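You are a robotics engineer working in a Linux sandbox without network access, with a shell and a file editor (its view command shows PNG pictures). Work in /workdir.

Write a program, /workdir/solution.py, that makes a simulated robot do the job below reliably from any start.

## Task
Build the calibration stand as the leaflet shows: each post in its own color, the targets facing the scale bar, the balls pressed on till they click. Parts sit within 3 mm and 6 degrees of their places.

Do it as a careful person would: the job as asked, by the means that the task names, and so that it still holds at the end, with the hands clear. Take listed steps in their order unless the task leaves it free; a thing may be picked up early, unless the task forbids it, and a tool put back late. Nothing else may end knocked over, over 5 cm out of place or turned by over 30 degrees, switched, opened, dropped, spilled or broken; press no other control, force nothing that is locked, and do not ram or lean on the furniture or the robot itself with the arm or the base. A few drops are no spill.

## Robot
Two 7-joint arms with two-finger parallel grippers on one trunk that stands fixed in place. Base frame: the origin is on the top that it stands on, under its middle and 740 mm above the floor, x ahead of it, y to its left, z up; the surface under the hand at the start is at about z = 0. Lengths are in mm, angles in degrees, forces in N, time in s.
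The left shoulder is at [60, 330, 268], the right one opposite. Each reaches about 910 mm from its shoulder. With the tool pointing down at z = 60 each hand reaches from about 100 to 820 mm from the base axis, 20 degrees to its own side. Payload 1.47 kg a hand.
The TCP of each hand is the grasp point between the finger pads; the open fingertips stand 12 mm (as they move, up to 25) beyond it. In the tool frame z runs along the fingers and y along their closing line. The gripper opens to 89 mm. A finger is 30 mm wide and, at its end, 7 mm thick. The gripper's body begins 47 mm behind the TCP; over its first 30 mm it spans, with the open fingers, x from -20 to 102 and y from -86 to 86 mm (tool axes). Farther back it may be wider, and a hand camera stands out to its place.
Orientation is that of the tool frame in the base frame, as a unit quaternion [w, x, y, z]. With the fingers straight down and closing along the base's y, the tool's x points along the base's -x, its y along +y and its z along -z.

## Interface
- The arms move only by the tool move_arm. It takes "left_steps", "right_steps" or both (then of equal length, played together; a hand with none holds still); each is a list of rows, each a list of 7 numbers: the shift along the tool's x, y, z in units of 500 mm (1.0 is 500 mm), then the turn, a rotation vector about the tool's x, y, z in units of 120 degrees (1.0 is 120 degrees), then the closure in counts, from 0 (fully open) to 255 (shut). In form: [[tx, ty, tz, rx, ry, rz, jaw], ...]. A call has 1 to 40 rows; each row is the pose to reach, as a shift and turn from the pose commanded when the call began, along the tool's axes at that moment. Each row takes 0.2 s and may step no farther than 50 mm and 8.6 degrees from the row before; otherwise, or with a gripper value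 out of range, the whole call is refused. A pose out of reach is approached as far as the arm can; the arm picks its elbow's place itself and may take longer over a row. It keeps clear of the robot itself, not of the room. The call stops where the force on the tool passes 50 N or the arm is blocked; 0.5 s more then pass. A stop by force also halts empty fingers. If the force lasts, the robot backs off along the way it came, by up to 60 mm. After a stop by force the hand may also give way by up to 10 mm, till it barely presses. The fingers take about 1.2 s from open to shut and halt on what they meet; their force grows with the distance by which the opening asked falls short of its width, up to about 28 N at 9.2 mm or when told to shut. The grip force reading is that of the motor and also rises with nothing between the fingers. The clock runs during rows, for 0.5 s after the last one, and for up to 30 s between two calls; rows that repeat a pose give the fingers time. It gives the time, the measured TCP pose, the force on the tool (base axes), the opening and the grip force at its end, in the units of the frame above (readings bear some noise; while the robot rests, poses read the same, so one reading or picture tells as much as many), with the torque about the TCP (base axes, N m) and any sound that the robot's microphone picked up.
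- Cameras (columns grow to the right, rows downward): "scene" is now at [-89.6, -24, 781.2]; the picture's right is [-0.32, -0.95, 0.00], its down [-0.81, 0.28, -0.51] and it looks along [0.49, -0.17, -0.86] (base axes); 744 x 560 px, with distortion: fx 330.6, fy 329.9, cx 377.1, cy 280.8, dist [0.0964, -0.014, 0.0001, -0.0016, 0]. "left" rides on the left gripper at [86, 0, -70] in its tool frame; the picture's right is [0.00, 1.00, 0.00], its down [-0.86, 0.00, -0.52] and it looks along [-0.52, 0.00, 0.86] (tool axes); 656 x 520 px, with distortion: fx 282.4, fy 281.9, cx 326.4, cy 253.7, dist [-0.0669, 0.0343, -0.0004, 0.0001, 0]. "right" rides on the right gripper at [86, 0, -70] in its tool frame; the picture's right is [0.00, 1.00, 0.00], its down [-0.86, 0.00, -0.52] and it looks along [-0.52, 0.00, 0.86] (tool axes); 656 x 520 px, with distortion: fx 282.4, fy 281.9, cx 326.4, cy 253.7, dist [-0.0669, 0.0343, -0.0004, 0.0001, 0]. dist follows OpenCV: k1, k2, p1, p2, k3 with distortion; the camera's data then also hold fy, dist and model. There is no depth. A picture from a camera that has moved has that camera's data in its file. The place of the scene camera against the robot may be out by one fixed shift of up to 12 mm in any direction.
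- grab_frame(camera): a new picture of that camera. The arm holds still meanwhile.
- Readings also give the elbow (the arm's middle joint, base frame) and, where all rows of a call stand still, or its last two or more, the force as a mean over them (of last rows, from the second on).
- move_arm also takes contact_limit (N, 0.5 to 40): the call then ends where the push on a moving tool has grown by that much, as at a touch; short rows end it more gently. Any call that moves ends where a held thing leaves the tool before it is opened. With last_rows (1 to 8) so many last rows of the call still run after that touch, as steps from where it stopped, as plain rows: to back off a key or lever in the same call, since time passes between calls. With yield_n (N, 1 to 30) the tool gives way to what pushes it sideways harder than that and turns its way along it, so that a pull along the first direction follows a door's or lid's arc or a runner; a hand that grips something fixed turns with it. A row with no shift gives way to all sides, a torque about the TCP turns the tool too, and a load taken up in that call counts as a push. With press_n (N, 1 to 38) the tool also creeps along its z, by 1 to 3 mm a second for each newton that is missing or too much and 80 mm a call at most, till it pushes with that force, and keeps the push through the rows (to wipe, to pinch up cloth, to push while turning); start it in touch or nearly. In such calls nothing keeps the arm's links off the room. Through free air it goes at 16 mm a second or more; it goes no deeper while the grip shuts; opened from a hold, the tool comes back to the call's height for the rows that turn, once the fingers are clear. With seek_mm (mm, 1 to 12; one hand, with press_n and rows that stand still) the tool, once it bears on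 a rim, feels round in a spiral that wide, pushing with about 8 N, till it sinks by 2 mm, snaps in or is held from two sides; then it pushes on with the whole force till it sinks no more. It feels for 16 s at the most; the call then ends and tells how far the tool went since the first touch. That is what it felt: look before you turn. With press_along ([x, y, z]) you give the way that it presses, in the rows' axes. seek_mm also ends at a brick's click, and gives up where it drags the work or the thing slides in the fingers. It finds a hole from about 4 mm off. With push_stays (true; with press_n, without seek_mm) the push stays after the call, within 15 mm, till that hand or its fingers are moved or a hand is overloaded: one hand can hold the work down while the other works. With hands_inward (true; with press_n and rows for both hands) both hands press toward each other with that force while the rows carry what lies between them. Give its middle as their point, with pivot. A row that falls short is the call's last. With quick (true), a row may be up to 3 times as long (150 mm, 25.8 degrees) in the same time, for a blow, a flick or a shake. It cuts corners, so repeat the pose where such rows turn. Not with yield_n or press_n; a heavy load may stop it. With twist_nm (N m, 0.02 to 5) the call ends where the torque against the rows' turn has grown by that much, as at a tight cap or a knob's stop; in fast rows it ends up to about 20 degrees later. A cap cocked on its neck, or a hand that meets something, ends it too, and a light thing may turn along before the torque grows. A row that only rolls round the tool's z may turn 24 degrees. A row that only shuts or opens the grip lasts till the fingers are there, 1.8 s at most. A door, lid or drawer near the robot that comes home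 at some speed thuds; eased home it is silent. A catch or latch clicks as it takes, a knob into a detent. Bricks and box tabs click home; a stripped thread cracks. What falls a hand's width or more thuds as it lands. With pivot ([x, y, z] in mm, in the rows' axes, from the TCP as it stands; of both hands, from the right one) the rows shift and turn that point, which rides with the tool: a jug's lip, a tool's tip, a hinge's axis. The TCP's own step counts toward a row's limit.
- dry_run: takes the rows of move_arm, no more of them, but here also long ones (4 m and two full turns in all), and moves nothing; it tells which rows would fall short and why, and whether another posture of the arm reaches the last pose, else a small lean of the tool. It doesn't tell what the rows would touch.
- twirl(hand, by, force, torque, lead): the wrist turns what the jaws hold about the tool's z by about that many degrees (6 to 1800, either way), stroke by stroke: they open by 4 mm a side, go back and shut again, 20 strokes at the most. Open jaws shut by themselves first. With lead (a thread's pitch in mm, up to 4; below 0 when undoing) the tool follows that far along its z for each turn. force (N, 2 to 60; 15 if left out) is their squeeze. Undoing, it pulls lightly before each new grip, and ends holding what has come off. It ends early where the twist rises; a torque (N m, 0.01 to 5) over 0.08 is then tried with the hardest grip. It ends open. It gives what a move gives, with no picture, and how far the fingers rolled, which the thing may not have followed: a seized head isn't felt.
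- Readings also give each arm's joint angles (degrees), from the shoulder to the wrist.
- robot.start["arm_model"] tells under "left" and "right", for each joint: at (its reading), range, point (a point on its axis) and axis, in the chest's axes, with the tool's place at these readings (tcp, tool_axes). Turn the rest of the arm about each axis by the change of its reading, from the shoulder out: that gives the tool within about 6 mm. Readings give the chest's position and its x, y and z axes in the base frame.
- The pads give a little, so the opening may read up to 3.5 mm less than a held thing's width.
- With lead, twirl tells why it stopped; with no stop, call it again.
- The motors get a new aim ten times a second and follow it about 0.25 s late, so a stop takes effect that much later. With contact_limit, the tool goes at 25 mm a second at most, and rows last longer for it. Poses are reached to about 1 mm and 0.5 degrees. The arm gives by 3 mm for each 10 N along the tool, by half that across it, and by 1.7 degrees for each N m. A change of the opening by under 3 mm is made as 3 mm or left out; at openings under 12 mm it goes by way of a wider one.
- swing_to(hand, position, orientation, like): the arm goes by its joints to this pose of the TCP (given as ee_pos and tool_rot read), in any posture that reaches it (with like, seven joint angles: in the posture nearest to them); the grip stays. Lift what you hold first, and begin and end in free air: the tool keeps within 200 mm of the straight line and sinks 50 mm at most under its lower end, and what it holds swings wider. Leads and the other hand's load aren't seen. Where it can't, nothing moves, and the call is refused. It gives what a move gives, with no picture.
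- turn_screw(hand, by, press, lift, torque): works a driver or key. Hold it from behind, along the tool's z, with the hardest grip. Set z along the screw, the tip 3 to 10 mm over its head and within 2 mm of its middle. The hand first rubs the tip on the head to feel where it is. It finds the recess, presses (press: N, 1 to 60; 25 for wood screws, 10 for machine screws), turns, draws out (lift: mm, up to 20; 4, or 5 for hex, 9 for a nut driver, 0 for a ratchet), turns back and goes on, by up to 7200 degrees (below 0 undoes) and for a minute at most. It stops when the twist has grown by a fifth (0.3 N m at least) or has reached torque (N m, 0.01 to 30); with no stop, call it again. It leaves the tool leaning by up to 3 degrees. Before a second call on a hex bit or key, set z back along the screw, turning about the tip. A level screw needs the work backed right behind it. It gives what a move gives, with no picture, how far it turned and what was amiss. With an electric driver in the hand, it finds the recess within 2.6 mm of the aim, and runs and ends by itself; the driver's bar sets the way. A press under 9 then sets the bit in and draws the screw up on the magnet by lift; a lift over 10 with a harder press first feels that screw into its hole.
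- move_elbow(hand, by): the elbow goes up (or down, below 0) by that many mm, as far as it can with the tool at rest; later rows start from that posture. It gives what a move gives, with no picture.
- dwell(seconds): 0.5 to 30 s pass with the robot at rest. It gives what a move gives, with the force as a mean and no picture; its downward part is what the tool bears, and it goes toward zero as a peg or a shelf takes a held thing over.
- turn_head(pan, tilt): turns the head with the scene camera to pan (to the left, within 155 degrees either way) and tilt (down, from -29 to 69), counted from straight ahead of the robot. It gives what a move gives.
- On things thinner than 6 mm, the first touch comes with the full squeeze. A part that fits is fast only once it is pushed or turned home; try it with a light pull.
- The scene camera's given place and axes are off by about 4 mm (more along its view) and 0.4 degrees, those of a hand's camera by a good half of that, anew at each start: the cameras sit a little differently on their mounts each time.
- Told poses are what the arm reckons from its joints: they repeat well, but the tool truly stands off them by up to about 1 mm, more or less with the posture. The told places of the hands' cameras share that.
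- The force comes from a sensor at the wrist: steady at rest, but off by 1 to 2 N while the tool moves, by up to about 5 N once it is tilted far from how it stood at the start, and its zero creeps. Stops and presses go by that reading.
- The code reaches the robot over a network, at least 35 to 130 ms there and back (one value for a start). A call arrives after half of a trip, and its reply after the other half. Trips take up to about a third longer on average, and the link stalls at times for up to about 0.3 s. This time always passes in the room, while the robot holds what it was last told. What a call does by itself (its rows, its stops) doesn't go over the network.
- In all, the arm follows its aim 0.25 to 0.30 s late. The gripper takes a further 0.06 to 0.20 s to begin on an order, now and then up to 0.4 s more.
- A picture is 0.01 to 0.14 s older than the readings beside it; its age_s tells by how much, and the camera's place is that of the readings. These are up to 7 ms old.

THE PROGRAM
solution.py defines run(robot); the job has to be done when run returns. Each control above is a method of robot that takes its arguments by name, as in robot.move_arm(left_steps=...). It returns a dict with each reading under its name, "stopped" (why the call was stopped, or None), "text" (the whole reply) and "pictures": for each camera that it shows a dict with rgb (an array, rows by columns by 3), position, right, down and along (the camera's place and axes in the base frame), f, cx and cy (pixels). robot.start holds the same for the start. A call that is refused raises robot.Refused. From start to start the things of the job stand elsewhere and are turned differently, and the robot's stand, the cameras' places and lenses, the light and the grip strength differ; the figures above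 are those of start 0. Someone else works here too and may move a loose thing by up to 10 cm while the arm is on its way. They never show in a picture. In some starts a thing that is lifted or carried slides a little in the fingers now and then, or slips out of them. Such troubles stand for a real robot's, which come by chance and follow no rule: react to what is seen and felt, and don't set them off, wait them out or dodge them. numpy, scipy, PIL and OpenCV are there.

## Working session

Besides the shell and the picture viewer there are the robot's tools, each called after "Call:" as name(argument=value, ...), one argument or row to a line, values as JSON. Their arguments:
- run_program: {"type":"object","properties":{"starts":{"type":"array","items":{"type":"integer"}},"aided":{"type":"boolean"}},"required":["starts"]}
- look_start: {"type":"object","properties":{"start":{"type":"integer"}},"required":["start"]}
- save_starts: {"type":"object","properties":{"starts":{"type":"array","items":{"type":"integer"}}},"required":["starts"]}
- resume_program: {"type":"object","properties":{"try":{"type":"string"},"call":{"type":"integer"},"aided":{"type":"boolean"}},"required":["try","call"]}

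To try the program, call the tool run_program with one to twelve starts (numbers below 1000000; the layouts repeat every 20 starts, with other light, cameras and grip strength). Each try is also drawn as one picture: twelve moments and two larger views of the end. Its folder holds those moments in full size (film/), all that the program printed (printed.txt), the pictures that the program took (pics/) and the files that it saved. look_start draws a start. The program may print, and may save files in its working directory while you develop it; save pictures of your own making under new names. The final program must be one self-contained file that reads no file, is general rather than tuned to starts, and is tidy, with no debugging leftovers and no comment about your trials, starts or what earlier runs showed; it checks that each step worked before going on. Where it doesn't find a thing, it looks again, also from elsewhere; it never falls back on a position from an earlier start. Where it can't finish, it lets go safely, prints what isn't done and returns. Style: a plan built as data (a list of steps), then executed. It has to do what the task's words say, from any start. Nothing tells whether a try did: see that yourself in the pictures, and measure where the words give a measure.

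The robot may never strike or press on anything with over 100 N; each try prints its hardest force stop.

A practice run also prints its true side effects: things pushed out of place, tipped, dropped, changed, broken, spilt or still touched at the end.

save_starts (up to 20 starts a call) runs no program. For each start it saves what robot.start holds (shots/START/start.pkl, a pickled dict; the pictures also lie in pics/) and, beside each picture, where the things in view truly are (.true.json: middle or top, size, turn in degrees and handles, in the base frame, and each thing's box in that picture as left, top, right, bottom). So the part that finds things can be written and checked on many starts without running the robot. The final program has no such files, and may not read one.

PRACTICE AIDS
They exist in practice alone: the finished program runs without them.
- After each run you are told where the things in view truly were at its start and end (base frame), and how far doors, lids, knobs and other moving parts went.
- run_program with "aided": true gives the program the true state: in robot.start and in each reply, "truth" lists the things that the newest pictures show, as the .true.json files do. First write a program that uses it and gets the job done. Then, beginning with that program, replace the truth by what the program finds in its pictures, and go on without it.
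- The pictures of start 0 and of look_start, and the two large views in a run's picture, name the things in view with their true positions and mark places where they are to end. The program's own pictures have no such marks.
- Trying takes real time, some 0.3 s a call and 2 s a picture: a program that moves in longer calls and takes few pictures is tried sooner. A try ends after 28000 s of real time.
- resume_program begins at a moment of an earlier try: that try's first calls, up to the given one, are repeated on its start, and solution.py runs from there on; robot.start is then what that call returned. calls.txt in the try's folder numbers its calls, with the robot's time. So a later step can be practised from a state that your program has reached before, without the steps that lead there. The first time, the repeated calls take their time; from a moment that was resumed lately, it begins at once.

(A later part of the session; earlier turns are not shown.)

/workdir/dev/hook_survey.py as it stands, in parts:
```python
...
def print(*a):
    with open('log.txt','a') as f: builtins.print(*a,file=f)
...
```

```bash
cd /workdir && cat src/40_arm.py; cat dev/spy.py
```

```text
# ---------------------------------------------------------------- the arms

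MAX_OPENING = 88.9
HEAD_POLE = [rod(0, 0, (0, 90), 52, 'black'), rod(0, 0, (90, 115), 78, 'black'),
             rod(0, 0, (0, 760), 35, 'black').moved(Pose((0, 0, 110), spin(Y, -10)))]
# Capsules round the right arm's links, stretched upright, from its shoulder: link, two ends, radius.
LIMBS = [(0, (0, 0, -262), (0, 0, 0), 48), (0, (0, -15, 0), (0, 40, 0), 48),
         (1, (0, 85, 0), (0, 85, 130), 44), (1, (0, 85, 130), (0, 0, 130), 46),
         (2, (0, 0, 160), (0, 0, 220), 44), (2, (20, 0, 255), (52, 0, 293), 46),
         (3, (52, -35, 293), (52, -75, 293), 44), (3, (-15, -55, 310), (-25, 0, 420), 46),
         (4, (-25, 0, 460), (-25, 0, 510), 42), (4, (-25, -25, 545), (-25, -55, 635), 36),
         (5, (-25, 0, 635), (-101, 0, 635), 42), (5, (-101, 0, 675), (-101, 0, 730), 39)]
ARM_BASES = [rod(60, y, (0, 300), 67, 'white') for y in (-330, 330)]
SELF_GAP = 20.0
HOVER, CARRY_STRIDE = 65.0, 90.0


def fingertip(opening):
    """How far the fingertips stand beyond the TCP."""
    return np.sqrt(55.0 ** 2 - (opening / 2 - 9) ** 2) - 30.0


@functools.lru_cache(256)
def hand_beads(opening):
    """Spheres (x, y, z, radius) that cover the gripper and its camera, in the tool frame."""
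    tip, half = fingertip(opening), opening / 2
    beads = [(3, y, -68, 24) for y in (-28, 0, 28)] + [(2, y, -100, 30) for y in (-22, 22)]
    beads += [(0, y, -135, 37) for y in (-14, 14)] + [(91, 0, -77, 19), (65, 0, -100, 10), (45, 0, -115, 12)]
    for side in (-1, 1):
        for x, back in itertools.product((-14.5, -5, 5, 14.5), (1, 10, 20, 32)):
            beads += [(x, side * (half + y), tip - back, 1) for y in (1, 6.5 + 0.15 * back)]
        beads += [(x, side * (half + 10), tip - 44, 12) for x in (-5, 5)]
        beads += [(0, side * (half + 24), tip - 56, 12), (0, side * (half + 31), tip - 70, 12)]
    return np.array(beads, float)


def gap_to(solids, centres, radii):
    """Least gap between spheres and solids, over the last axis of the spheres; wide gaps are only told as wide."""
    cloud = centres.reshape(-1, 3).T
    low, high, reach = cloud.min(1), cloud.max(1), radii.max() + 65
    near = [s for s in solids if s.half.min() > 0.5
            and (np.abs(np.clip(s.pose.p, low, high) - s.pose.p) < np.abs(s.pose.R) @ s.half + reach).all()]
    return (distance_to(near, centres) - radii).min(-1)


def gap_between(a, a_radii, b, b_radii):
    squares = (a ** 2).sum(-1)[..., None] + (b ** 2).sum(-1)[..., None, :] - 2 * a @ np.swapaxes(b, -1, -2)
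    return (np.sqrt(np.maximum(squares, 0)) - a_radii[:, None] - b_radii).min((-1, -2))


class Chain:
    """Kinematics of one arm, from the model that the robot gives."""

    def __init__(self, model, chest):
        back, points, axes = Pose(chest), [], []
        for point, axis, at in zip(np.array(model['point']), model['axis'], model['at']):
            points.append(back(point))
            axes.append(np.round(back.R @ axis))
            back = back @ Pose(point, spin(axis, -at)) @ Pose(-point)
        self.points, self.axes = np.array(points), np.array(axes)
        self.tool = Pose(back(model['tcp']), np.round(back.R @ np.array(model['tool_axes']).T))
        self.low, self.high = np.array(model['range']).T
        self.shoulder = self.points[1]
        beads = [(link, *(self.shoulder + point * [1, self.axes[0, 2], 1]), radius) for link, a, b, radius in LIMBS
                 for point in np.linspace(a, b, 1 + int(np.ceil(norm(np.subtract(a, b)) / 45)))]
        beads = np.array(beads)
        self.links, self.centres, self.radii = beads[:, 0].astype(int), beads[:, 1:4], beads[:, 4]

    def forward(self, postures):
        """For each posture: the centres of the links' spheres, the TCP and the tool's axes."""
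        q = np.atleast_2d(postures)
        turn, shift = np.tile(EYE, (len(q), 1, 1)), np.zeros((len(q), 3))
        centres = np.zeros((len(q), len(self.links), 3))
        for i, (point, axis) in enumerate(zip(self.points, self.axes)):
            step = spin(axis, q[:, i])
            shift = shift + np.einsum('nij,nj->ni', turn, point - step @ point)
            turn = turn @ step
            centres[:, self.links == i] = self.centres[self.links == i] @ turn.transpose(0, 2, 1) + shift[:, None]
        return centres, turn @ self.tool.p + shift, turn @ self.tool.R

    def pose(self, posture):
        _, p, R = self.forward(posture)
        return Pose(p[0], R[0])

    def postures(self, pose, step=3.0):
        """All postures that reach a pose, in closed form for each angle of the last joint."""
        P, A = self.points, self.axes
        q7 = np.arange(self.low[6] + 1, self.high[6], step)
        hand = pose @ self.tool.inverse()
        link6 = hand.R @ spin(A[6], -q7)
        reach = hand(P[6]) + link6 @ (P[5] - P[6]) - self.shoulder
        upper, fore = P[3] - P[1], P[5] - P[3]
        bend = ((reach ** 2).sum(1) - upper @ upper - fore @ fore) / (2 * norm(upper) * norm(fore))
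        keep = np.abs(bend) < 1
        if not keep.any():
            return np.zeros((0, 7))
        q7, link6, u = q7[keep], link6[keep], unit(reach[keep])
        q4 = np.degrees(np.arccos(bend[keep]) + np.arctan2(upper[0], upper[2]) - np.arctan2(fore[0], fore[2]))
        elbow = spin(Y, q4)
        u0 = unit(upper + elbow @ fore)
        v0 = np.cross(Y, u0)
        lean = (link6[:, :, 1] * u).sum(1)
        across = link6[:, :, 1] - lean[:, None] * u
        cosine = -lean * (elbow[:, :, 2] * u0).sum(1) / ((elbow[:, :, 2] * v0).sum(1) * (norm(across) + 1e-9))
        sine, found = np.sqrt(np.clip(1 - cosine ** 2, 0, 1)), []
        for side, s in itertools.product((1, -1), (1, -1)):
            v = cosine[:, None] * unit(across) + side * sine[:, None] * np.cross(u, unit(across))
            link3 = np.stack([u, v, np.cross(u, v)], 2) @ np.stack([u0, v0, np.cross(u0, v0)], 1)
            wrist = (link3 @ elbow).transpose(0, 2, 1) @ link6
            q1 = np.arctan2(s * link3[:, 1, 2], s * link3[:, 0, 2]) * A[0, 2]
            q2 = s * np.arccos(np.clip(link3[:, 2, 2], -1, 1))
            q3 = np.arctan2(s * link3[:, 2, 1], -s * link3[:, 2, 0]) * A[2, 2]
            q5 = np.arctan2(-wrist[:, 0, 1], wrist[:, 1, 1]) * A[4, 2]
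            q6 = np.arctan2(-wrist[:, 2, 0], wrist[:, 2, 2])
            found.append(np.c_[np.degrees(np.c_[q1, q2, q3]), q4, np.degrees(np.c_[q5, q6]), q7][np.abs(cosine) < 1])
        q = np.vstack(found)
        return q[self.slack(q) > 3]

    def slack(self, q):
        return np.minimum(q - self.low, self.high - q).min(-1)

    def strain(self, q):
        """Small for postures with the elbow up and the wrist not flipped, away from singular ones and joints' ends."""
        return ((q[:, 2] / 70) ** 2 + (q[:, 4] / 80) ** 2 + (np.maximum(0, 22 - self.slack(q)) / 9) ** 2
                + (np.clip(20 - q[:, 5], 0, 35) / 10) ** 2 + (np.maximum(0, 50 - q[:, 3]) / 12) ** 2)


class Arm:
    """One arm: its readings, where it can go, and its moves."""

    def __init__(self, robot, side, world):
        self.robot, self.side, self.world, self.other = robot, side, world, None
        self.chain = Chain(robot.start['arm_model'][side], np.array(robot.start['chest position']))
        self.camera_error, self.rest, self.refused = np.zeros(6), None, []
        self.jaw, self.load, self.grip, self.held_opening = 0, None, None, 0.0
        self.random = np.random.default_rng(0)
        self.read(robot.start)
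        camera = robot.start['pictures'][side]
        axes = Rotation.from_matrix(np.array([camera['right'], camera['down'], camera['along']]).T).as_matrix()
        self.mount = self.pose.inverse() @ Pose(camera['position'], axes)

    def read(self, reply):
        w, *xyz = reply[self.side + '_tool_rot']
        self.pose = Pose(reply[self.side + '_ee_pos'], Rotation.from_quat([*xyz, w]).as_matrix())
        self.posture = np.array(reply[self.side + '_joint angles'])
        self.opening = reply[self.side + '_opening']
        if self.load:
            self.load.pose = self.pose @ self.grip
        return reply

    # -- clearance

    def beads(self, opening=None):
        """Spheres round the hand and what it holds, in the tool frame."""
        beads = hand_beads(self.opening if opening is None else opening)
        return np.vstack([beads, np.column_stack(self.load.spheres(self.grip))]) if self.load else beads

    def body(self, posture=None):
        """Centres and radii of spheres round the whole arm, by default as it stands."""
        beads = self.beads()
        beads = beads[beads[:, 3] > 3]
        centres, p, R = (a[0] for a in self.chain.forward(self.posture if posture is None else posture))
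        return np.vstack([centres, beads[:, :3] @ R.T + p]), np.r_[self.chain.radii, beads[:, 3]]

    def gaps(self, postures, beads, room, other):
        """For each posture: the gap from the links to the room, and from the robot to itself."""
        links, radii = self.chain.links, self.chain.radii
        centres, p, R = self.chain.forward(postures)
        bulk = beads[(beads[:, 3] > 3) | (np.arange(len(beads)) % 5 == 0)]
        moving = np.concatenate([centres[:, links >= 1], bulk[:, :3] @ R.transpose(0, 2, 1) + p[:, None]], 1)
        sizes, order = np.r_[radii[links >= 1], bulk[:, 3]], np.r_[links[links >= 1], np.full(len(bulk), 7)]
        own = [gap_between(moving, sizes, *other) - 18, gap_to(HEAD_POLE, moving, sizes) + 10,
               gap_to(ARM_BASES, moving[:, order >= 4], sizes[order >= 4])]
        for far, near, allowance in ((4, 1, 0), (5, 2, 0), (7, 4, 10)):
            own.append(allowance + gap_between(moving[:, order >= far], sizes[order >= far],
                                               centres[:, links <= near], radii[links <= near]))
        return gap_to(room, centres[:, links >= 2], radii[links >= 2]), np.min(own, 0)

    def hand_gaps(self, postures, beads, room):
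        _, p, R = self.chain.forward(postures)
        return gap_to(room, beads[:, :3] @ R.transpose(0, 2, 1) + p[:, None], beads[:, 3])

    def reach(self, poses, beads=None, room=None):
        """The best posture for the first of some nearby poses that leads on to the others, and its cost.

        The other arm is taken to be at its resting place.
        """
        beads = self.beads() if beads is None else beads
        room = self.world.room(self.load) if room is None else room
        first, last, other = None, None, self.other.body(self.other.rest)
        for pose in poses:
            q = self.chain.postures(pose)
            if last is not None and len(q):
                apart = np.abs(last[:, None] - q).max(-1)
                near = apart.min(1) < 40
                q, first, cost = q[apart.argmin(1)[near]], first[near], cost[near]
            if not len(q):
                return None, np.inf
            if last is None:
                first = q = q[np.argsort(self.chain.strain(q))[:60]]
                cost = np.abs(q - self.posture).max(1) / 500
            limbs, own = self.gaps(q, beads, room, other)
            cost = cost + (self.chain.strain(q) + (np.maximum(0, 45 - own) / 12) ** 2
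                           + (np.maximum(0, 60 - limbs) / 20) ** 2) / len(poses)
            clear = (limbs > 25) & (own > SELF_GAP)
            if not clear.any():
                return None, np.inf
            first, last, cost = first[clear], q[clear], cost[clear]
        return first[cost.argmin()], cost.min()

    # -- routes through free air

    def sweep_is_clear(self, a, b, beads, room):
        """Whether the arm may go straight, by its joints, from one posture to another."""
        shares = np.linspace(0, 1, 6 + int(np.abs(b - a).max() / 4))
        q = a + shares[:, None] * (b - a)
        if any(np.abs(q[1:] - posture).max(1).min() < 4 for posture in self.refused):
            return False
        p = self.chain.forward(q)[1]
        if norm(p - p[0] - shares[:, None] * (p[-1] - p[0])).max() > 150 or p[:, 2].min() < p[[0, -1], 2].min() - 30:
            return False
        gone = np.minimum(shares, 1 - shares) * norm(p[-1] - p[0])
        limbs, own = self.gaps(q, beads, room, self.other.body())
        for gap, wanted, gain in ((limbs, 35, 0), (self.hand_gaps(q, beads, room), 35, 0.1), (own, SELF_GAP + 4, 0)):
            if (gap < np.minimum(wanted, gap[[0, -1]].min() - 2 + gain * gone)).any():
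                return False
        return True

    def lifted(self, posture, height):
        q = self.chain.postures(self.chain.pose(posture).shifted(height * Z))
        return [q[np.abs(q - posture).sum(1).argmin()]] if len(q) else []

    def route(self, goal, roam):
        """Postures to pass on the way to the goal: straight, over the top, or by way of random high postures."""
        beads, room = self.beads(), self.world.room(self.load)
        nodes = [self.posture, goal]
        for end, height in itertools.product(nodes[:2], (35, 70, 120, 180, 260)):
            nodes += self.lifted(end, height)
        if roam:
            ends = np.array(nodes)[self.random.integers(len(nodes), size=(2, 10 * roam))]
            q = ends[0] + self.random.random(ends[0].shape) * (ends[1] - ends[0])
            q += self.random.normal(0, 20, q.shape)
            limbs, own = self.gaps(q, beads, room, self.other.body())
            free = (self.chain.forward(q)[1][:, 2] > 180) & (self.chain.slack(q) > 8) & (np.minimum(limbs, own) > 40)
            nodes += list(q[free & (self.hand_gaps(q, beads, room) > 40)][:roam])
        q = np.array(nodes)
        p = self.chain.forward(q)[1]
        costs, checked = np.abs(q[:, None] - q).max(-1) + 50 + norm(p[:, None] - p) / (2 if self.load else 10), set()
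        for _ in range(1000):
            before = dijkstra(costs, indices=0, return_predecessors=True)[1]
            if before[1] < 0:
                break
            path = [1]
            while path[0]:
                path.insert(0, before[path[0]])
            for edge in zip(path, path[1:]):
                if edge not in checked and not self.sweep_is_clear(q[edge[0]], q[edge[1]], beads, room):
                    costs[edge] = costs[edge[::-1]] = np.inf
                    break
                checked.add(edge)
            else:
                return q[path[1:]]
        return []

    def follow(self, posture):
        """Swings to a posture by a clear route; with a load it goes in short, gentle swings."""
        self.refused = []
        for roam in (0, 30, 30, 90, 90):
            try:
                for stop in self.route(posture, roam):
                    length = norm(self.chain.pose(stop).p - self.pose.p)
                    for q in np.linspace(self.posture, stop, 2 + int(length / CARRY_STRIDE if self.load else 0))[1:]:
                        self.swing(q)
            except self.robot.Refused:
                continue
            if np.abs(self.posture - posture).max() < 1 or norm(self.pose.step_to(self.chain.pose(posture))) < 3:
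                return self.settle(self.robot.dwell(seconds=0.5))
        raise Trouble(f'the {self.side} arm has no clear way')

    def swing(self, posture):
        """Goes to a posture by the joints; where that is refused, a short way is gone straight."""
        pose = self.chain.pose(posture)
        *xyz, w = Rotation.from_matrix(pose.R).as_quat().tolist()
        try:
            reply = self.settle(self.robot.swing_to(hand=self.side, position=pose.p.tolist(),
                                                    orientation=[w, *xyz], like=posture.tolist()))
        except self.robot.Refused:
            near = norm(pose.p - self.pose.p) < 190 and np.abs(posture - self.posture).max() < 45
            if not (near and self.can_slide(pose)):
                self.refused.append((self.posture + posture) / 2)
                raise
            reply = self.slide(pose, contact_limit=15)
        if reply['stopped']:
            raise Trouble(f'the {self.side} arm was stopped on its way')

    def travel(self, posture):
        if posture is None:
            raise Trouble(f'the {self.side} arm cannot get there')
        self.other.park()
        self.follow(posture)

    def park(self):
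        """Takes the hand high and out to its own side."""
        if self.rest is None:
            side = np.sign(self.chain.shoulder[1])
            self.rest = min((self.reach([Pose((100, 700 * side, 400), pointing(yaw * side))])
                             for yaw in (-90, -135, 180, -45)), key=lambda option: option[1])[0]
            if self.rest is None:
                raise Trouble(f'the {self.side} arm has no place to wait')
        if norm(self.pose.p - self.chain.pose(self.rest).p) > 10:
            self.follow(self.rest)

    # -- straight moves

    def rows(self, poses, stride):
        """Rows for move_arm that lead through some poses and rest at the last."""
        rows, here = [], np.zeros(6)
        for pose in poses:
            way = self.pose.step_to(pose) - here
            count = int(np.ceil(max(norm(way[:3]) / stride, norm(way[3:]) / 5, 1)))
            rows += [here + way * k / count for k in range(1, count + 1)]
            here = here + way
        if len(rows) > 38:
            return self.rows(poses, 1.3 * stride)
        return [[*(row / np.repeat([500, 120], 3)).tolist(), self.jaw] for row in rows + [here] * 2]

    def play(self, rows, **options):
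        return self.settle(self.robot.move_arm(**{self.side + '_steps': rows}, **options))

    def can_slide(self, goal):
        return 'short' not in self.robot.dry_run(**{self.side + '_steps': self.rows([goal], 40)})['text']

    def slide(self, goal, stride=20.0, via=(), **options):
        """Moves the tool straight to a pose and lets it settle."""
        return self.play(self.rows([*via, goal], stride), **options)

    def back_off(self):
        """Opens the empty fingers a little and draws them up and back."""
        self.set_opening(self.opening + 10)
        self.slide(self.pose.shifted(HOVER * unit(Z - self.pose.R[:, 2])), 15, contact_limit=15)

    def stay(self, count, **options):
        return self.play([[0.0] * 6 + [self.jaw]] * count, **options)

    def push(self, force, count, **options):
        """Presses straight down."""
        return self.stay(count, press_n=force, press_along=(-self.pose.R[2]).tolist(), **options)

    def set_opening(self, opening):
        jaw = int(np.clip(round(255 * (1 - opening / MAX_OPENING)), 0, 255))
        if jaw != self.jaw:
            self.jaw = jaw
            self.stay(3)

    def settle(self, reply):
        """Takes in a move's readings and sounds, and notices when the load is no longer held as it was."""
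        self.read(reply)
        part = self.load
        if part and part.kind == 'ball':
            part.clicked |= 'snap' in reply['text'] or 'click' in reply['text']
        if part and (self.opening < 1.5 or 'left the tool' in (reply['stopped'] or '')):
            self.load, part.pose = None, self.world.settled(part, part.pose)
            raise part.lose(f'the {part.name} slipped out of the fingers')
        if part and self.opening < self.held_opening - 4:
            self.held_opening = self.opening
            raise Trouble(f'the {part.name} has turned in the fingers')
        return reply

    def picture(self):
        return View(self.robot.grab_frame(camera=self.side)['pictures'][self.side], self)


def nearest_first(arms, point):
    return sorted(arms, key=lambda arm: norm(arm.chain.shoulder - point))


import pickle,time,builtins,traceback,re
np.set_printoptions(precision=2,suppress=True,linewidth=200)
def show(a):
    if isinstance(a,Pose): return f'{a.p.round(1)} z{a.R[:,2]} yaw{heading(a.R[:,0]):.1f}'
    if isinstance(a,Match): return f'{show(a.pose)} seen {a.seen} share {a.share:.2f}'
    if isinstance(a,Thing): return f'{a.name}'
    if isinstance(a,View): return f'#{a.number}'
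    return str(a)
def note(*a):
    with open('log.txt','a') as f:
        extra=''
        if a[0]=='sight': extra=f'  moved {(a[3].pose(a[1].core)-a[1].middle).round(1)} {turn_of(a[3].pose.R@a[1].pose.R.T).round(1)}'
        builtins.print(*[show(x) for x in a],extra,file=f)
def pose_t(p): return None if p is None else (p.p,p.R)
_read=Arm.read
def read(self,reply): self.force=np.array(reply[self.side+'_force']); return _read(self,reply)
Arm.read=read
_sight=Builder.sight
def sight(self,thing,views,spread,reaches=REACHES,**k):
    m=_sight(self,thing,views,spread,reaches,**k)
    if 'pose' not in k: note('sight',thing,views[0],m)
    elif 'frame' in k and norm(k['pose'].p-thing.pose.p)>1: note('sunk',thing,views[0],round(norm(k['pose'].p-thing.pose.p)),m)
    return m
Builder.sight=sight
_picture=Arm.picture
def picture(self):
    v=_picture(self); v.number=self.robot.n
    d={k:x for k,x in v.__dict__.items() if k not in('fingers','tones')}; d['arm']=self.side; d['told']=pose_t(v.told); d['tool']=pose_t(v.tool); d['mount']=1
    d['jpg']=cv2.imencode('.png',d.pop('rgb'))[1]
    d['robot_range']=cv2.imencode('.png',np.clip(np.nan_to_num(v.robot_range.astype(np.float32)/4,posinf=255),0,255).astype(np.uint8))[1]; d['error']=self.camera_error.copy()
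    d['world']=[(pose_t(t.pose),t.lost,t.seated and PLAN.index(t.seated)) for t in self.world.things]; d['load']=self.load and self.world.things.index(self.load); d['truth']=self.robot.truth
    d['table']=(self.world.table.pose.p,self.world.table.half); d['postures']=(self.posture,self.other.posture)
    note(f' [{v.number}] picture',self.side)
    if self.load and self.robot.truth:
        T=self.robot.truth; T=T['things'] if isinstance(T,dict) else T
        t=min(T,key=lambda t:norm(np.array(t['centre'])-self.load.middle)+1000*(self.load.name.split()[-1] not in t['name']))
        note('   held truly',t['name'],self.pose.local(t['centre']),'tilt',t.get('tilt'),'yaw',t['yaw'])
    pickle.dump(d,open(f'view{v.number:03d}.pkl','wb')); return v
Arm.picture=picture
_find=World.find; FINDS=[]
def find(self,things,views,around=None,radius=0.0):
    rec=dict(things=[self.things.index(t) for t in things],views=[v.number for v in views],around=around,radius=radius,errors={v.arm.side:v.arm.camera_error.copy() for v in views},
             world=[(pose_t(t.pose),t.lost,t.seated and PLAN.index(t.seated)) for t in self.things],table=(self.table.pose.p,self.table.half))
    note(f'find {len(FINDS)}',things[0].name,rec['views'],around,radius); r=_find(self,things,views,around,radius)
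    rec['result']=[None if t.lost else pose_t(t.pose) for t in things]; FINDS.append(rec); pickle.dump(FINDS,open('finds.pkl','wb')); return r
World.find=find
class Spy:
    def __init__(s,r): s.r=r; s.start=r.start; s.Refused=r.Refused; s.last=r.start; s.n=0; s.truth=r.start.get('truth'); s.seen={}
    def __getattr__(s,n):
        def f(**k):
            s.n+=1
            try: o=getattr(s.r,n)(**k)
            except s.r.Refused as e: note('REFUSED',n,e); raise
            h=k.get('hand') or ('left' if 'left_steps' in k else 'right' if 'right_steps' in k else None)
            opts={a:b for a,b in k.items() if a in('contact_limit','press_n','seek_mm','yield_n')}
            if h and 'time' in o and n!='dry_run':
                rest=[l for l in o['text'].split('\n') if not re.match(r'(time|left|right|chest|head|stopped)',l)]
                note(f' [{s.n}] t{o["time"]:.0f}',n[:5],h[0],opts or '',o[h+'_ee_pos'],'F',o[h+'_force'],'op',o[h+'_opening'],
                     ('off%.0f'%np.abs(np.array(o[h+'_joint angles'])-k['like']).max()) if 'like' in k else '',*(['STOP:',re.sub(r'stopped in|\(.*hand\)|; the commanded.*','',o['stopped'])[:150]] if o['stopped'] else []),' | '.join(rest)[:300])
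            elif 'heard' in o.get('text',''): note(f' [{s.n}]',n,[l for l in o['text'].split('\n') if 'heard' in l])
            if n=='dry_run' and 'short' in o['text']: note(' dry',o['text'][:300])
            if o.get('truth'): s.truth=o['truth']
            if 'time' in o: s.last=o
            return o
        return f
_run=run
def run(robot):
    t=time.time(); spy=Spy(robot)
    for side in ('left','right'):
        if side not in spy.start.setdefault('pictures',{}): spy.start['pictures'][side]=spy.grab_frame(camera=side)['pictures'][side]
    try: _run(spy)
    except Exception: note(traceback.format_exc()); print(traceback.format_exc()[-600:])
```

```bash
cd /workdir && ls; ls -d */ | head -30; ls tries 2>/dev/null | tail -30; ls dev
```

```text
build.sh
dev
pics
runs
shots
solution.py
src
start0
v
dev/
pics/
runs/
shots/
src/
start0/
v/
armfit.py
base0.py
brief.sh
cam0.py
dims.py
exp1.py
fake.py
fall.py
h138.py
h138b.py
hook_aided.py
hook_probe.py
hook_survey.py
kin0.py
kin1.py
leaf_test.py
leaf_test2.py
lg.sh
lib.py
mem.py
ov.py
plate_test.py
post_test.py
prof.py
refind.py
regress.py
slide_test.py
spy.py
sum.py
t103.py
t_cal.py
t_find0.py
t_find1.py
t_noise.py
t_paint.py
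t_probe.py
t_probe2.py
t_probe3.py
t_route.py
t_sv.py
t_x.py
vt.py
why.py
```

```bash
cd /workdir && ls runs | tail -50; ls runs/035*; cat runs/035*/log.txt | cut -c1-220 | head -120; cat dev/h138b.py
```

```text
026_start111
027_start116
027_start117
027_start118
027_start119
027_start120
027_start121
027_start122
027_start123
027_start124
027_start125
027_start126
027_start127
028_start128
028_start129
028_start130
028_start131
028_start132
028_start133
028_start134
028_start135
028_start136
028_start137
028_start138
028_start139
029_start138
030_start138
031_start138
032_start138
033_start140
033_start141
033_start142
033_start143
033_start144
033_start145
033_start146
033_start147
033_start148
033_start149
033_start150
033_start151
034_start152
034_start153
034_start154
034_start155
034_start156
034_start157
034_start158
034_start159
035_start154
calls.txt
film
film.png
pics
printed.txt
solution.py


_advance=Builder.advance
def advance(self):
    if self.carry: return _advance(self)
    w=self.world; arm=self.arms[1]; w.unseen=[]
    def put(t,p): t.pose,t.lost=p,False
    put(w.plate,flat(325,-150)); put(w.leaflet,flat(649,-126,0,4)@flat(-97,0)); put(w.rack,flat(345,105)); put(w.strip,flat(325,-370))
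    for step in PLAN[:-1]:
        t=next(t for t in w.parts if t.name==step.part and not t.seated); put(t,w.plate.pose@step.seat); t.seated=step; t.clicked=bool(step.onto)
    part=next(t for t in w.parts if t.lost); step=PLAN[-1]; goal=w.plate.pose@step.seat
    put(part,goal.shifted(step.lift*Z)); arm.jaw=255
    arm.load,arm.grip,arm.held_opening=part,arm.pose.inverse()@part.pose,arm.opening
    self.carry=Carry(arm,part,Grasp(arm.pose,HOVER*Z,arm.grip.p,38,54,0),goal,0)
    self.insert(step,self.carry)
    raise SystemError('not noticed')
Builder.advance=advance
def get_bearings(self):
    w=self.world; self.views=[]; self.survey(); w.table=find_table(self.views); w.find([w.strip],self.views)
    for arm in self.arms[::-1]: self.calibrate(arm)
    self.ready=True
Scout.get_bearings=get_bearingscat: 'runs/035*/log.txt': No such file or directory
```

```bash
cd /workdir && cat runs/035*/printed.txt | cut -c1-260 | head -70; tail -40 runs/035*/solution.py | cut -c1-200
```

```text
start [316.4, -48.3, 98.7] F [-0.6, -0.2, 0.3] op 49.9 stopped in row 3 (left hand): the force on the tool changed 
   {'centre': [320.0, -48.0, 66.0], 'yaw': -91.0, 'tilt': 5}
press [318.0, -50.0, 98.2] F [-1.2, 0.4, 9.5] op 49.9 
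   {'centre': [322.0, -51.0, 66.0], 'yaw': -91.0, 'tilt': 6}
press [321.1, -47.8, 84.7] F [-0.1, -0.1, 0.6] op 49.9 stopped in row 10 (left hand): it sank and bears again, or i
   {'centre': [325.0, -49.0, 52.0], 'yaw': -91.0, 'tilt': 7}
import numpy as np
from scipy.spatial.transform import Rotation
def show(tag,r):
    print(tag,r['left_ee_pos'],'F',r['left_force'],'op',r['left_opening'],(r.get('stopped') or '')[:60])
def truth(r):
    T=r.get('truth') or []; T=T['things'] if isinstance(T,dict) else T
    for t in T:
        if 'target' in t['name'] and t['centre'][1]<100: print('  ',{k:v for k,v in t.items() if k in('centre','tilt','yaw')})
def run(robot):
    show('start',robot.start); truth(robot.grab_frame(camera='left'))
    w,*xyz=robot.start['left_tool_rot']; R=Rotation.from_quat([*xyz,w]).as_matrix()
    for o in ({},{'seek_mm':4}):
        show('press',robot.move_arm(left_steps=[[0.0]*6+[255]]*10,press_n=10,press_along=(-R[2]).tolist(),**o)); truth(robot.grab_frame(camera='left'))
```

```bash
cd /workdir && sed -n 125,160p runs/034_start154/calls.txt | cut -c1-200; cat runs/034_start154/printed.txt
```

```text
125 249.6 s dry_run
126 251.4 s move_arm
127 254.4 s move_arm
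128 256.2 s move_arm
129 256.2 s grab_frame
130 258.9 s move_arm
131 260.0 s swing_to
132 261.0 s swing_to
133 262.0 s swing_to
134 263.0 s swing_to
135 264.0 s swing_to
136 265.1 s dwell
137 265.1 s grab_frame
138 267.9 s move_arm
139 268.0 s grab_frame
140 268.2 s dry_run
141 270.2 s move_arm
142 271.3 s move_arm
143 273.9 s move_arm
144 278.6 s move_arm
145 280.2 s move_arm
146 282.2 s move_arm
147 282.2 s grab_frame
148 284.1 s move_arm
149 287.7 s move_arm
150 290.5 s swing_to
151 292.5 s swing_to
152 293.6 s dwell
153 295.7 s swing_to
154 297.8 s swing_to
155 298.9 s dwell
156 300.9 s move_arm
157 300.9 s grab_frame
158 304.0 s swing_to
159 305.1 s dwell
160 305.1 s grab_frame
Going back over it: the target doesn't seem to sit right.
Going back over it: the target won't go in.
Going back over it: the target won't go in.
Going back over it: the target won't go in.
Going back over it: the target slipped out of the fingers.
Going back over it: the fingers missed the target.
Going back over it: the target slipped out of the fingers.
Going back over it: the target is not where it was.
Going back over it: the blue post slipped out of the fingers.
Going back over it: the ball slipped out of the fingers.
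The stand is built and checked.
```

```bash
cd /workdir && cat > solution.py <<'EOF'
import numpy as np
def truth(r):
    T=r.get('truth') or []; T=T['things'] if isinstance(T,dict) else T
    for t in T:
        if ('target' in t['name'] and t['centre'][1]<100) or 'plate' in t['name']: print('  ',{k:v for k,v in t.items() if k not in('box',)})
def run(robot):
    r=robot.start; print(r['left_ee_pos'],r['left_tool_rot'],r['left_force'],r['left_wrist_torque'],r['left_opening'])
    truth(robot.grab_frame(camera='left'))
EOF
ls runs/034_start154/pics | head -60
```

```text
000_left.json
000_left.png
000_right.json
000_right.png
000_scene.json
000_scene.png
008_left.json
008_left.png
012_left.json
012_left.png
016_left.json
016_left.png
019_left.json
019_left.png
025_right.json
025_right.png
029_right.json
029_right.png
033_right.json
033_right.png
036_right.json
036_right.png
040_right.json
040_right.png
044_right.json
044_right.png
048_right.json
048_right.png
052_right.json
052_right.png
061_left.json
061_left.png
065_left.json
065_left.png
069_left.json
069_left.png
072_left.json
072_left.png
080_right.json
080_right.png
083_right.json
083_right.png
087_right.json
087_right.png
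091_right.json
091_right.png
095_right.json
095_right.png
098_right.json
098_right.png
104_left.json
104_left.png
107_left.json
107_left.png
111_left.json
111_left.png
119_right.json
119_right.png
125_right.json
125_right.png
```

Call:
resume_program(
  try="034_start154",
  call=140,
  aided=true,
)

```text
start 154: the program ran to its end; ended at 268 s after 1 calls; force stops 0; side effects: cs target2 is still touched; picture: runs/036_start154/film.png
truly, at the start (base frame, mm): blue post middle [380.0, 315.0, 64.0], turned -90.0 degrees; red post middle [380.0, 255.0, 49.0], turned -90.0 degrees; yellow post middle [380.0, 195.0, 79.0], turned -90.0 degrees; checkered target middle [310.0, 295.0, 43.0], turned -90.0 degrees; checkered target middle [310.0, 215.0, 43.0], turned -90.0 degrees; scale bar middle [321.0, -244.0, 6.0], turned -75.0 degrees; white ball middle [189.0, -301.0, 24.0], turned 29.0 degrees; white ball middle [293.0, -393.0, 24.0], turned 49.0 degrees; white ball middle [532.0, -303.0, 24.0], turned 59.0 degrees; calibration plate middle [325.0, 0.0, 20.0], turned -90.0 degrees; leaflet middle [614.0, 26.0, 133.0], turned -106.0 degrees
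truly, at the end (base frame, mm): blue post middle [380.0, 315.0, 64.0], turned -90.0 degrees; red post middle [380.0, 255.0, 49.0], turned -90.0 degrees; yellow post middle [380.0, 195.0, 79.0], turned -90.0 degrees; checkered target middle [310.0, 295.0, 43.0], turned -90.0 degrees; checkered target middle [317.0, -48.0, 68.0], turned -90.0 degrees; scale bar middle [277.0, 0.0, 24.0], turned -90.0 degrees; white ball middle [189.0, -301.0, 24.0], turned 29.0 degrees; white ball middle [293.0, -393.0, 24.0], turned 49.0 degrees; white ball middle [532.0, -303.0, 24.0], turned 59.0 degrees; calibration plate middle [325.0, 0.0, 20.0], turned -90.0 degrees; leaflet middle [614.0, 26.0, 133.0], turned -106.0 degrees
[316.3, -48.7, 101.0] [-0.002, 0.002, 1.0, -0.001] [-0.3, -0.3, -0.9] [0.05, -0.03, 0.0] 49.9
   {'name': 'checkered target', 'centre': [317.0, -48.0, 68.0], 'size': [50.0, 6.0, 68.0], 'yaw': -90.0, 'tilt': 0, 'foot_top_z': [34.0, 102.0]}
   {'name': 'calibration plate', 'centre': [325.0, 0.0, 20.0], 'size': [230.0, 140.0, 40.0], 'yaw': -90.0, 'tilt': 0, 'foot_top_z': [0.0, 40.0]}
```

```bash
cd /workdir && cp /tmp/final_033.py solution.py; python3 - <<'EOF'
import glob,re
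n=0
for f in sorted(glob.glob('runs/02[0-8]_*/log.txt')):
    cur=None;ev=[]
    def flush():
        if cur and any(e.startswith(('plain','seek')) for e in ev) and 'ball' not in cur:
            print(f.split('/')[1],cur[:28],' | '.join(re.sub(r'\s+',' ',e.split(']')[0])+']' if '[' in e else e[:60] for e in ev))
    for l in open(f):
        if l.startswith('carry'):
            flush(); cur=l[6:]; ev=[]; n+= 'ball' not in cur
        elif l.startswith(('insert','again','plain','seek','TROUBLE')): ev.append(l.strip())
    flush()
print(n)
EOF
```

```text
020_start81 target in the left slot, fac insert [ 0.03 0.31 17.45] | again [ 0.23 -0.09 17.45] | seek [ 4.43 -0.49 3.35] | TROUBLE the target doesn't seem to sit right
020_start81 target in the left slot, fac insert [-0.43 0.56 13.82] | again [-0.23 0.66 13.72] | seek [-0.83 4.26 -0.58]
020_start87 red post in its socket left  insert [ 0.09 0.21 18.59] | again [ 0.09 0.21 18.59] | seek [-0.61 0.71 -0.71]
020_start88 scale bar on its pins left [ insert [-0.4 0.38 17.36] | again [-0.2 0.68 17.56] | seek [-0.2 1.18 -0.54]
020_start88 target in the left slot, fac insert [-0.46 -0.78 10.74] | again [-0.46 -0.68 10.74] | seek [ 0.24 1.22 -0.36]
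021_start102 target in the right slot, fa insert [-0.03 -0.18 10.46] | again [-0.03 -0.18 10.46] | seek [-0.13 0.42 -0.74]
021_start103 scale bar on its pins right  insert [ 0.31 -1.05 15.96] | again [ 0.31 -1.05 15.66] | seek [-3.59 -2.85 -2.14]
021_start92 target in the left slot, fac insert [ 0.28 -0.47 11.99] | again [ 0.48 -0.67 11.89] | seek [-0.62 0.33 0.19]
021_start92 red post in its socket left  insert [-0.22 0.59 19.17] | again [-0.12 0.49 19.27] | seek [ 0.28 0.19 -0.53]
021_start94 target in the right slot, fa insert [-0.09 -0.17 10.24] | again [-0.09 -0.27 10.34] | seek [-4.29 1.63 -1.56] | TROUBLE the target doesn't seem to sit right
021_start97 blue post in its socket righ insert [-0.1 -0.11 21.42] | again [ 0. -0.01 21.42] | seek [ 1.3 -1.31 -2.78]
024_start105 blue post in its socket left insert [ 0.51 -0.91 22.47] | again [ 0.11 -0.51 22.47] | plain [ 0.71 -2.01 22.37] | seek [-2.09 -1.31 -0.43]
024_start106 target in the left slot, fac insert [ 0.09 -0.9 10.75] | again [ 0.09 -1.1 10.95] | plain [ 0.59 -0.7 -0.75]
024_start106 red post in its socket left  insert [ 0.56 0.29 19.42] | again [ 0.46 0.29 19.22] | plain [1.06 0.19 0.32]
024_start107 scale bar on its pins right  insert [ 0.96 1.26 17.81] | again [ 0.66 0.86 18.01] | plain [ 0.96 2.16 17.91] | seek [-0.14 -1.14 -1.49]
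024_start107 target in the right slot, fa insert [ 0.07 -0.69 11.14] | again [ 0.07 -0.69 11.14] | plain [ 0.27 -0.59 10.84] | seek [-2.03 0.91 -0.06]
024_start109 target in the right slot, fa insert [-0.63 0.17 11.3 ] | again [-0.53 0.07 11. ] | plain [-0.53 -0.03 -0.1 ]
024_start111 blue post in its socket righ insert [ 0.89 0.47 21.98] | again [ 0.89 0.27 21.98] | plain [ 1.69 0.07 21.78] | seek [ 4.99 -3.53 -0.12] | TROUBLE the blue post doesn't seem to sit right
024_start111 blue post in its socket righ insert [ 0. -0.23 22.37] | again [ 0.2 -0.23 22.37] | plain [ 0.5 -0.03 22.27] | seek [ 1.6 -2.03 1.47] | TROUBLE the blue post doesn't seem to sit right
024_start111 blue post in its socket left insert [-0.93 -0.39 19.38] | again [-0.53 -0.19 19.08] | plain [-0.23 -0.09 1.48]
024_start111 red post in its socket left  insert [-0.49 -1.52 9.64] | again [-0.49 -1.42 9.24] | again [-0.59 -1.32 9.04] | plain [-0.59 -1.42 8.14] | seek [-1.89 -5.32 0.84] | TROUBLE the red post doesn't seem to sit right
024_start111 red post in its socket right insert [ 0.36 -1.6 19.7 ] | again [-0.04 -1.6 19.6 ] | plain [-0.34 -1.4 10.7 ] | seek [-2.64 -6.2 0.8 ] | TROUBLE the red post doesn't seem to sit right
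252
```

```bash
cd /workdir && cat src/32_fit.py; cat src/65_look.py
```

```text
# ---------------------------------------------------------------- fitting shapes to pictures

# How far from an outline its edge is sought, in mm, round after round.
REACHES = (6, 4, 2.5, 1.5, 1)


def paints_of(solids):
    return np.array([PAINTS[s.paint][0] for s in solids] + [PAINTS['wood'][0]], np.float32)


def find_edges(view, own, others, reach):
    """Samples the outlines of the own solids and seeks the true edge within reach (mm) of each sample.

    Gives the samples, their outward normals in the picture, the offsets in pixels and how plain each edge is.
    """
    eye = view.pose.p
    scale = view.focal[0] / norm(own[0].pose.p - eye)
    solids = own + others + [s.moved(view.tool) for s in view.fingers]
    traced = [s.outline(eye, 2.5 / scale) if s.crisp else (np.zeros((0, 3)),) * 2 for s in own]
    owner = np.repeat(np.arange(len(own)), [len(t[0]) for t in traced])
    points, ways = (np.vstack(column) for column in zip(*traced))
    uv = view.pixels(points)
    tangent = unit(view.pixels(points + 0.1 * ways) - uv)
    keep = view.shows(points)
    points, uv, tangent, owner = points[keep], uv[keep], tangent[keep], owner[keep]
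    if not len(points):
        return None
    normal = tangent[:, ::-1] * [1, -1]
    probes = uv + np.array([-1.6, -0.3, 0.3, 1.6])[:, None, None] * normal
    hits = cast(solids, eye, view.rays(probes))[0].reshape(4, -1)
    side = (hits[1] == owner) * 1.0 - (hits[2] == owner)
    paints = paints_of(solids)
    contrast = paints[hits[2]] - paints[hits[1]]
    keep = (side != 0) & (hits[0] == hits[1]) & (hits[2] == hits[3]) & (norm(contrast) > 25)
    keep &= cast(solids, eye, unit(points - eye))[1] > norm(points - eye) - 4
    keep &= ~np.array([s.paint == 'finger' for s in solids] + [False])[hits].any(0)
    if not keep.any():
        return None
    points, uv, tangent = points[keep], uv[keep], tangent[keep]
    normal, contrast = (a[keep] * side[keep, None] for a in (normal, contrast))
    span = np.clip(reach * scale, 1.5, 40)
    steps = np.arange(-span - 1.5, span + 1.51, 0.5)
    line = uv[:, None] + steps[:, None] * normal[:, None]
    profile = sum(view.sample(line + a * tangent[:, None]) for a in (-0.8, 0, 0.8)) / 3
    change, steps = profile[:, 4:] - profile[:, :-4], steps[2:-2]
    rise = np.maximum((change * unit(contrast)[:, None]).sum(-1), 0.6 * norm(change))
    rise = rise / np.clip(norm(contrast), 50, 80)[:, None]
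    peaks = (rise[:, 1:-1] >= rise[:, :-2]) & (rise[:, 1:-1] >= rise[:, 2:])
    best = 1 + (np.minimum(rise[:, 1:-1], 0.6) * peaks / (1 + (steps[1:-1] / span) ** 2)).argmax(1)
    before, top, after = (rise[np.arange(len(best)), best + k] for k in (-1, 0, 1))
    offset = steps[best] + 0.25 * np.clip((before - after) / np.minimum(before - 2 * top + after, -1e-6), -1, 1)
    plain = np.clip((top - 0.08) / 0.3, 0, 1) * peaks[np.arange(len(best)), best - 1]
    return points, normal, offset, plain


@dataclass
class Match:
    """A fitted pose, the number of outline samples in sight, and the share of them that lie on an edge."""
    pose: Pose
    seen: int = 0
    share: float = 0.0

    @property
    def support(self):
        """How many more samples lie on an edge than off."""
        return self.seen * (2 * self.share - 1)


def better(*matches):
    return max(matches, key=lambda match: match.support)


def fit(thing, views, others, spread, reaches=REACHES, pose=None, frame=None, calibrate=False):
    """Moves a thing's outlines onto the edges in some views.

    spread tells how far it may be off, as shifts and turns in the frame (by default upright, at its middle).
    With calibrate the error of the camera, which is the same in all these views, is worked out as well.
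    """
    pose = pose or thing.pose
    frame = frame or Pose(pose(thing.core))
    inside, arm = frame.inverse() @ pose, views[0].arm
    spreads = np.r_[spread, CAMERA_SPREAD if calibrate else np.full(6, 1e-4), np.tile(VIEW_SPREAD, len(views))]
    if len(views) == 1:
        spreads[12:18] = 1e-4
    state, match = np.r_[np.zeros(6), arm.camera_error * calibrate, np.zeros(7 * len(views))], Match(pose)
    for reach in reaches:
        moved, blocks = frame.nudged(state), []
        for i, view in enumerate(views):
            found = find_edges(view, thing.solids(moved @ inside), others, reach)
            if found is None:
                continue
            points, normal, offset, plain = found
            uv, own = view.pixels(points), slice(12 + 7 * i, 19 + 7 * i)
            slope = np.stack([((view.pixels(points + 0.05 * axis) - uv) * normal).sum(1) / 0.05 for axis in EYE], 1)
            effect = np.zeros((len(points), len(state)))
            for columns, about, sign in ((slice(0, 6), moved, 1), (slice(6, 12), view.pose, -1)):
                along = sign * slope @ about.R
                effect[:, columns] = np.c_[along, np.radians(np.cross(about.local(points), along))]
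            effect[:, own] = np.c_[effect[:, 6:12], np.ones(len(points))]
            blocks.append((effect, offset - effect[:, own] @ state[own], plain,
                           np.full(len(points), min(1, 150 / len(points))), reach * norm(slope)))
        if not blocks:
            return Match(pose)
        effect, offset, plain, thinning, span = (np.concatenate(column) for column in zip(*blocks))
        step = np.zeros(len(state))
        for width in (1.0, 0.6, 0.4, 0.3, 0.25):
            weight = plain * thinning / (1 + ((offset - effect @ step) / np.maximum(width * span, 0.5)) ** 2) ** 2
            weighted = effect.T * weight / 0.7 ** 2
            step = np.linalg.solve(weighted @ effect + np.diag(spreads ** -2.0),
                                   weighted @ offset - state / spreads ** 2)
        state += step
        if calibrate:
            arm.camera_error = state[6:12].copy()
        on_edge = (np.abs(offset - effect @ step) < 1.2) & (plain > 0.15)
        match = Match(frame.nudged(state) @ inside, len(offset), on_edge.mean())
    return match


# ---------------------------------------------------------------- looking about

# Places of the right hand (x, y, z, yaw) from which its half of the table is seen; the left hand mirrors them.
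SURVEY = [(330, -430, 400, -70), (330, -130, 400, 0), (430, -150, 420, 180), (430, -480, 420, 180)]
LOW_ZONE = box((-2000, 2000), (-2000, 2000), (0, 60), 'wood')


class Scout:
    """Takes the hands' cameras round the table and keeps the world up to date."""

    def __init__(self, world, arms):
        self.world, self.arms = world, arms
        self.views, self.ready = [], False

    def look_from(self, arm, posture):
        arm.travel(posture)
        arm.set_opening(MAX_OPENING)
        self.views.append(arm.picture())
        return self.views[-1]

    def survey(self, turn=0):
        """Pictures of the whole table."""
        views = []
        for arm, (x, y, z, yaw) in itertools.product(self.arms, SURVEY):
            side = -np.sign(arm.chain.shoulder[1])
            posture = arm.reach([Pose((x, side * y, z), pointing(side * yaw + turn))], hand_beads(MAX_OPENING))[0]
            if posture is not None:
                views.append(self.look_from(arm, posture))
        return views

    def look_at(self, point, distance, arms, earlier=()):
        """A picture of a point from a side that differs from those of earlier views, or None."""
        beads, room, solids = hand_beads(MAX_OPENING), self.world.room() + [LOW_ZONE], self.world.solids() + HEAD_POLE
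        solids = [s for s in solids if s.distance(point) > 25]
        for farther, arm in itertools.product((1, 1.35), arms):
            options = []
            for yaw, pitch in itertools.product(range(0, 360, 30), (15, 0, 28, -12)):
                R = pointing(yaw, pitch)
                way = R @ spin(Y, -22) @ Z
                eye = point - farther * distance * way
                pose = Pose(eye - R @ arm.mount.p, R)
                novelty = min([angle(way, point - view.pose.p) for view in earlier] + [45])
                if (novelty < 15 or gap_to(room, pose(beads[:, :3]), beads[:, 3]) < 25
                        or cast(solids, eye, way[None])[1][0] < farther * distance - 10):
                    continue
                posture, cost = arm.reach([pose], beads)
                if posture is not None:
                    options.append((cost + abs(pitch - 15) / 12 - novelty / 6 + self.world.random.random(), posture))
            if options:
                return self.look_from(arm, min(options, key=lambda option: option[0])[1])
        return None

    def look_round(self, point, distances, arms=None):
        views = []
        for distance in distances:
            views += filter(None, [self.look_at(point, distance, arms or nearest_first(self.arms, point), views)])
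        return views

    def calibrate(self, arm):
        """Works out how the hand's camera really sits, from views of the plate."""
        plate = self.world.plate
        views = self.look_round(plate.middle, (300, 220, 220, 260), [arm])
        views += best_views([view for view in self.views if view.arm is arm and view not in views], plate.middle, 2)
        match = fit(plate, views, self.world.solids(plate), (5, 5, 0.01, 0.01, 0.01, 3), (8, 5, 3, 2, 1, 1),
                    calibrate=True)
        note('calibrate', arm.side, len(views), match, arm.camera_error)
        if match.share < 0.5:
            arm.camera_error = np.zeros(6)
            raise Trouble('the plate is not where it seemed to be')
        plate.pose = match.pose

    def get_bearings(self):
        """Finds the table and the fixtures, calibrates both cameras, and finds the parts."""
        world = self.world
        for arm in self.arms:
            arm.slide(arm.pose.shifted(max(0, 340 - arm.pose.p[2]) * Z), 40, contact_limit=15)
        self.views = []
        for turn in (0, 40, -40):
            self.survey(turn)
            world.table = find_table(self.views)
            world.find(world.fixtures, self.views)
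            if not (world.plate.lost or world.leaflet.lost or world.rack.lost):
                break
        if world.plate.lost:
            raise Trouble('the plate is nowhere to be seen')
        if not (world.leaflet.lost or world.rack.lost):
            world.unseen = [box((-60, 60), (-90, 90), (0, 150), 'wood').moved(world.rack.pose)]
        for arm in self.arms[::-1]:
            self.calibrate(arm)
        for thing in world.fixtures:
            views = [] if thing.lost or thing is world.plate else best_views(self.views, thing.middle)
            if views:
                world.refit(thing, views)
        world.find(world.parts, self.views)
        world.face_rack()
        for part in world.parts:
            if not part.lost:
                self.inspect(part)
        world.face_rack()
        world.unseen, self.ready = [], True

    def inspect(self, thing):
        """Has a close look at a thing from two sides; tells whether it is really there."""
        point = thing.middle
        close = [view for view in best_views(self.views, point, 4) if norm(view.pose.p - point) < 300]
        for _ in range(2):
            if max([angle(a.pose.p - point, b.pose.p - point) for a in close for b in close] + [0]) < 35:
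                close += filter(None, [self.look_at(point, 200, nearest_first(self.arms, point), close)])
        views = close if len(close) > 1 else best_views(self.views, point)
        return self.world.find([thing], views, point, max(40, 0.7 * thing.shape[0].half.max()))

    def leads(self, thing):
        """Hints at a lost thing: first from round where it was last seen, then from all over the table."""
        world = self.world
        last = thing.pose or (thing.kind in ('post', 'target') and world.rack.pose)
        if last:
            point = np.r_[last(thing.core)[:2], 20]
            yield world.leads(thing, self.look_round(point, (300, 300)), point, 260)
        for turn in (0, 40, -40):
            views = self.survey(turn)
            yield world.leads(thing, self.views[-2 * len(views):])

    def search(self, thing):
        """Finds a thing again, by a close look at each of the likeliest places."""
        last = thing.pose
        for poses in self.leads(thing):
            tried = []
            for pose in poses:
                if len(tried) < 2 and all(norm(pose(thing.core) - point) > 40 for point in tried):
                    thing.pose = pose
                    tried.append(thing.middle)
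                    if self.inspect(thing):
                        return
            thing.pose = last
        raise Trouble(f'the {thing.name} is nowhere to be seen')
```

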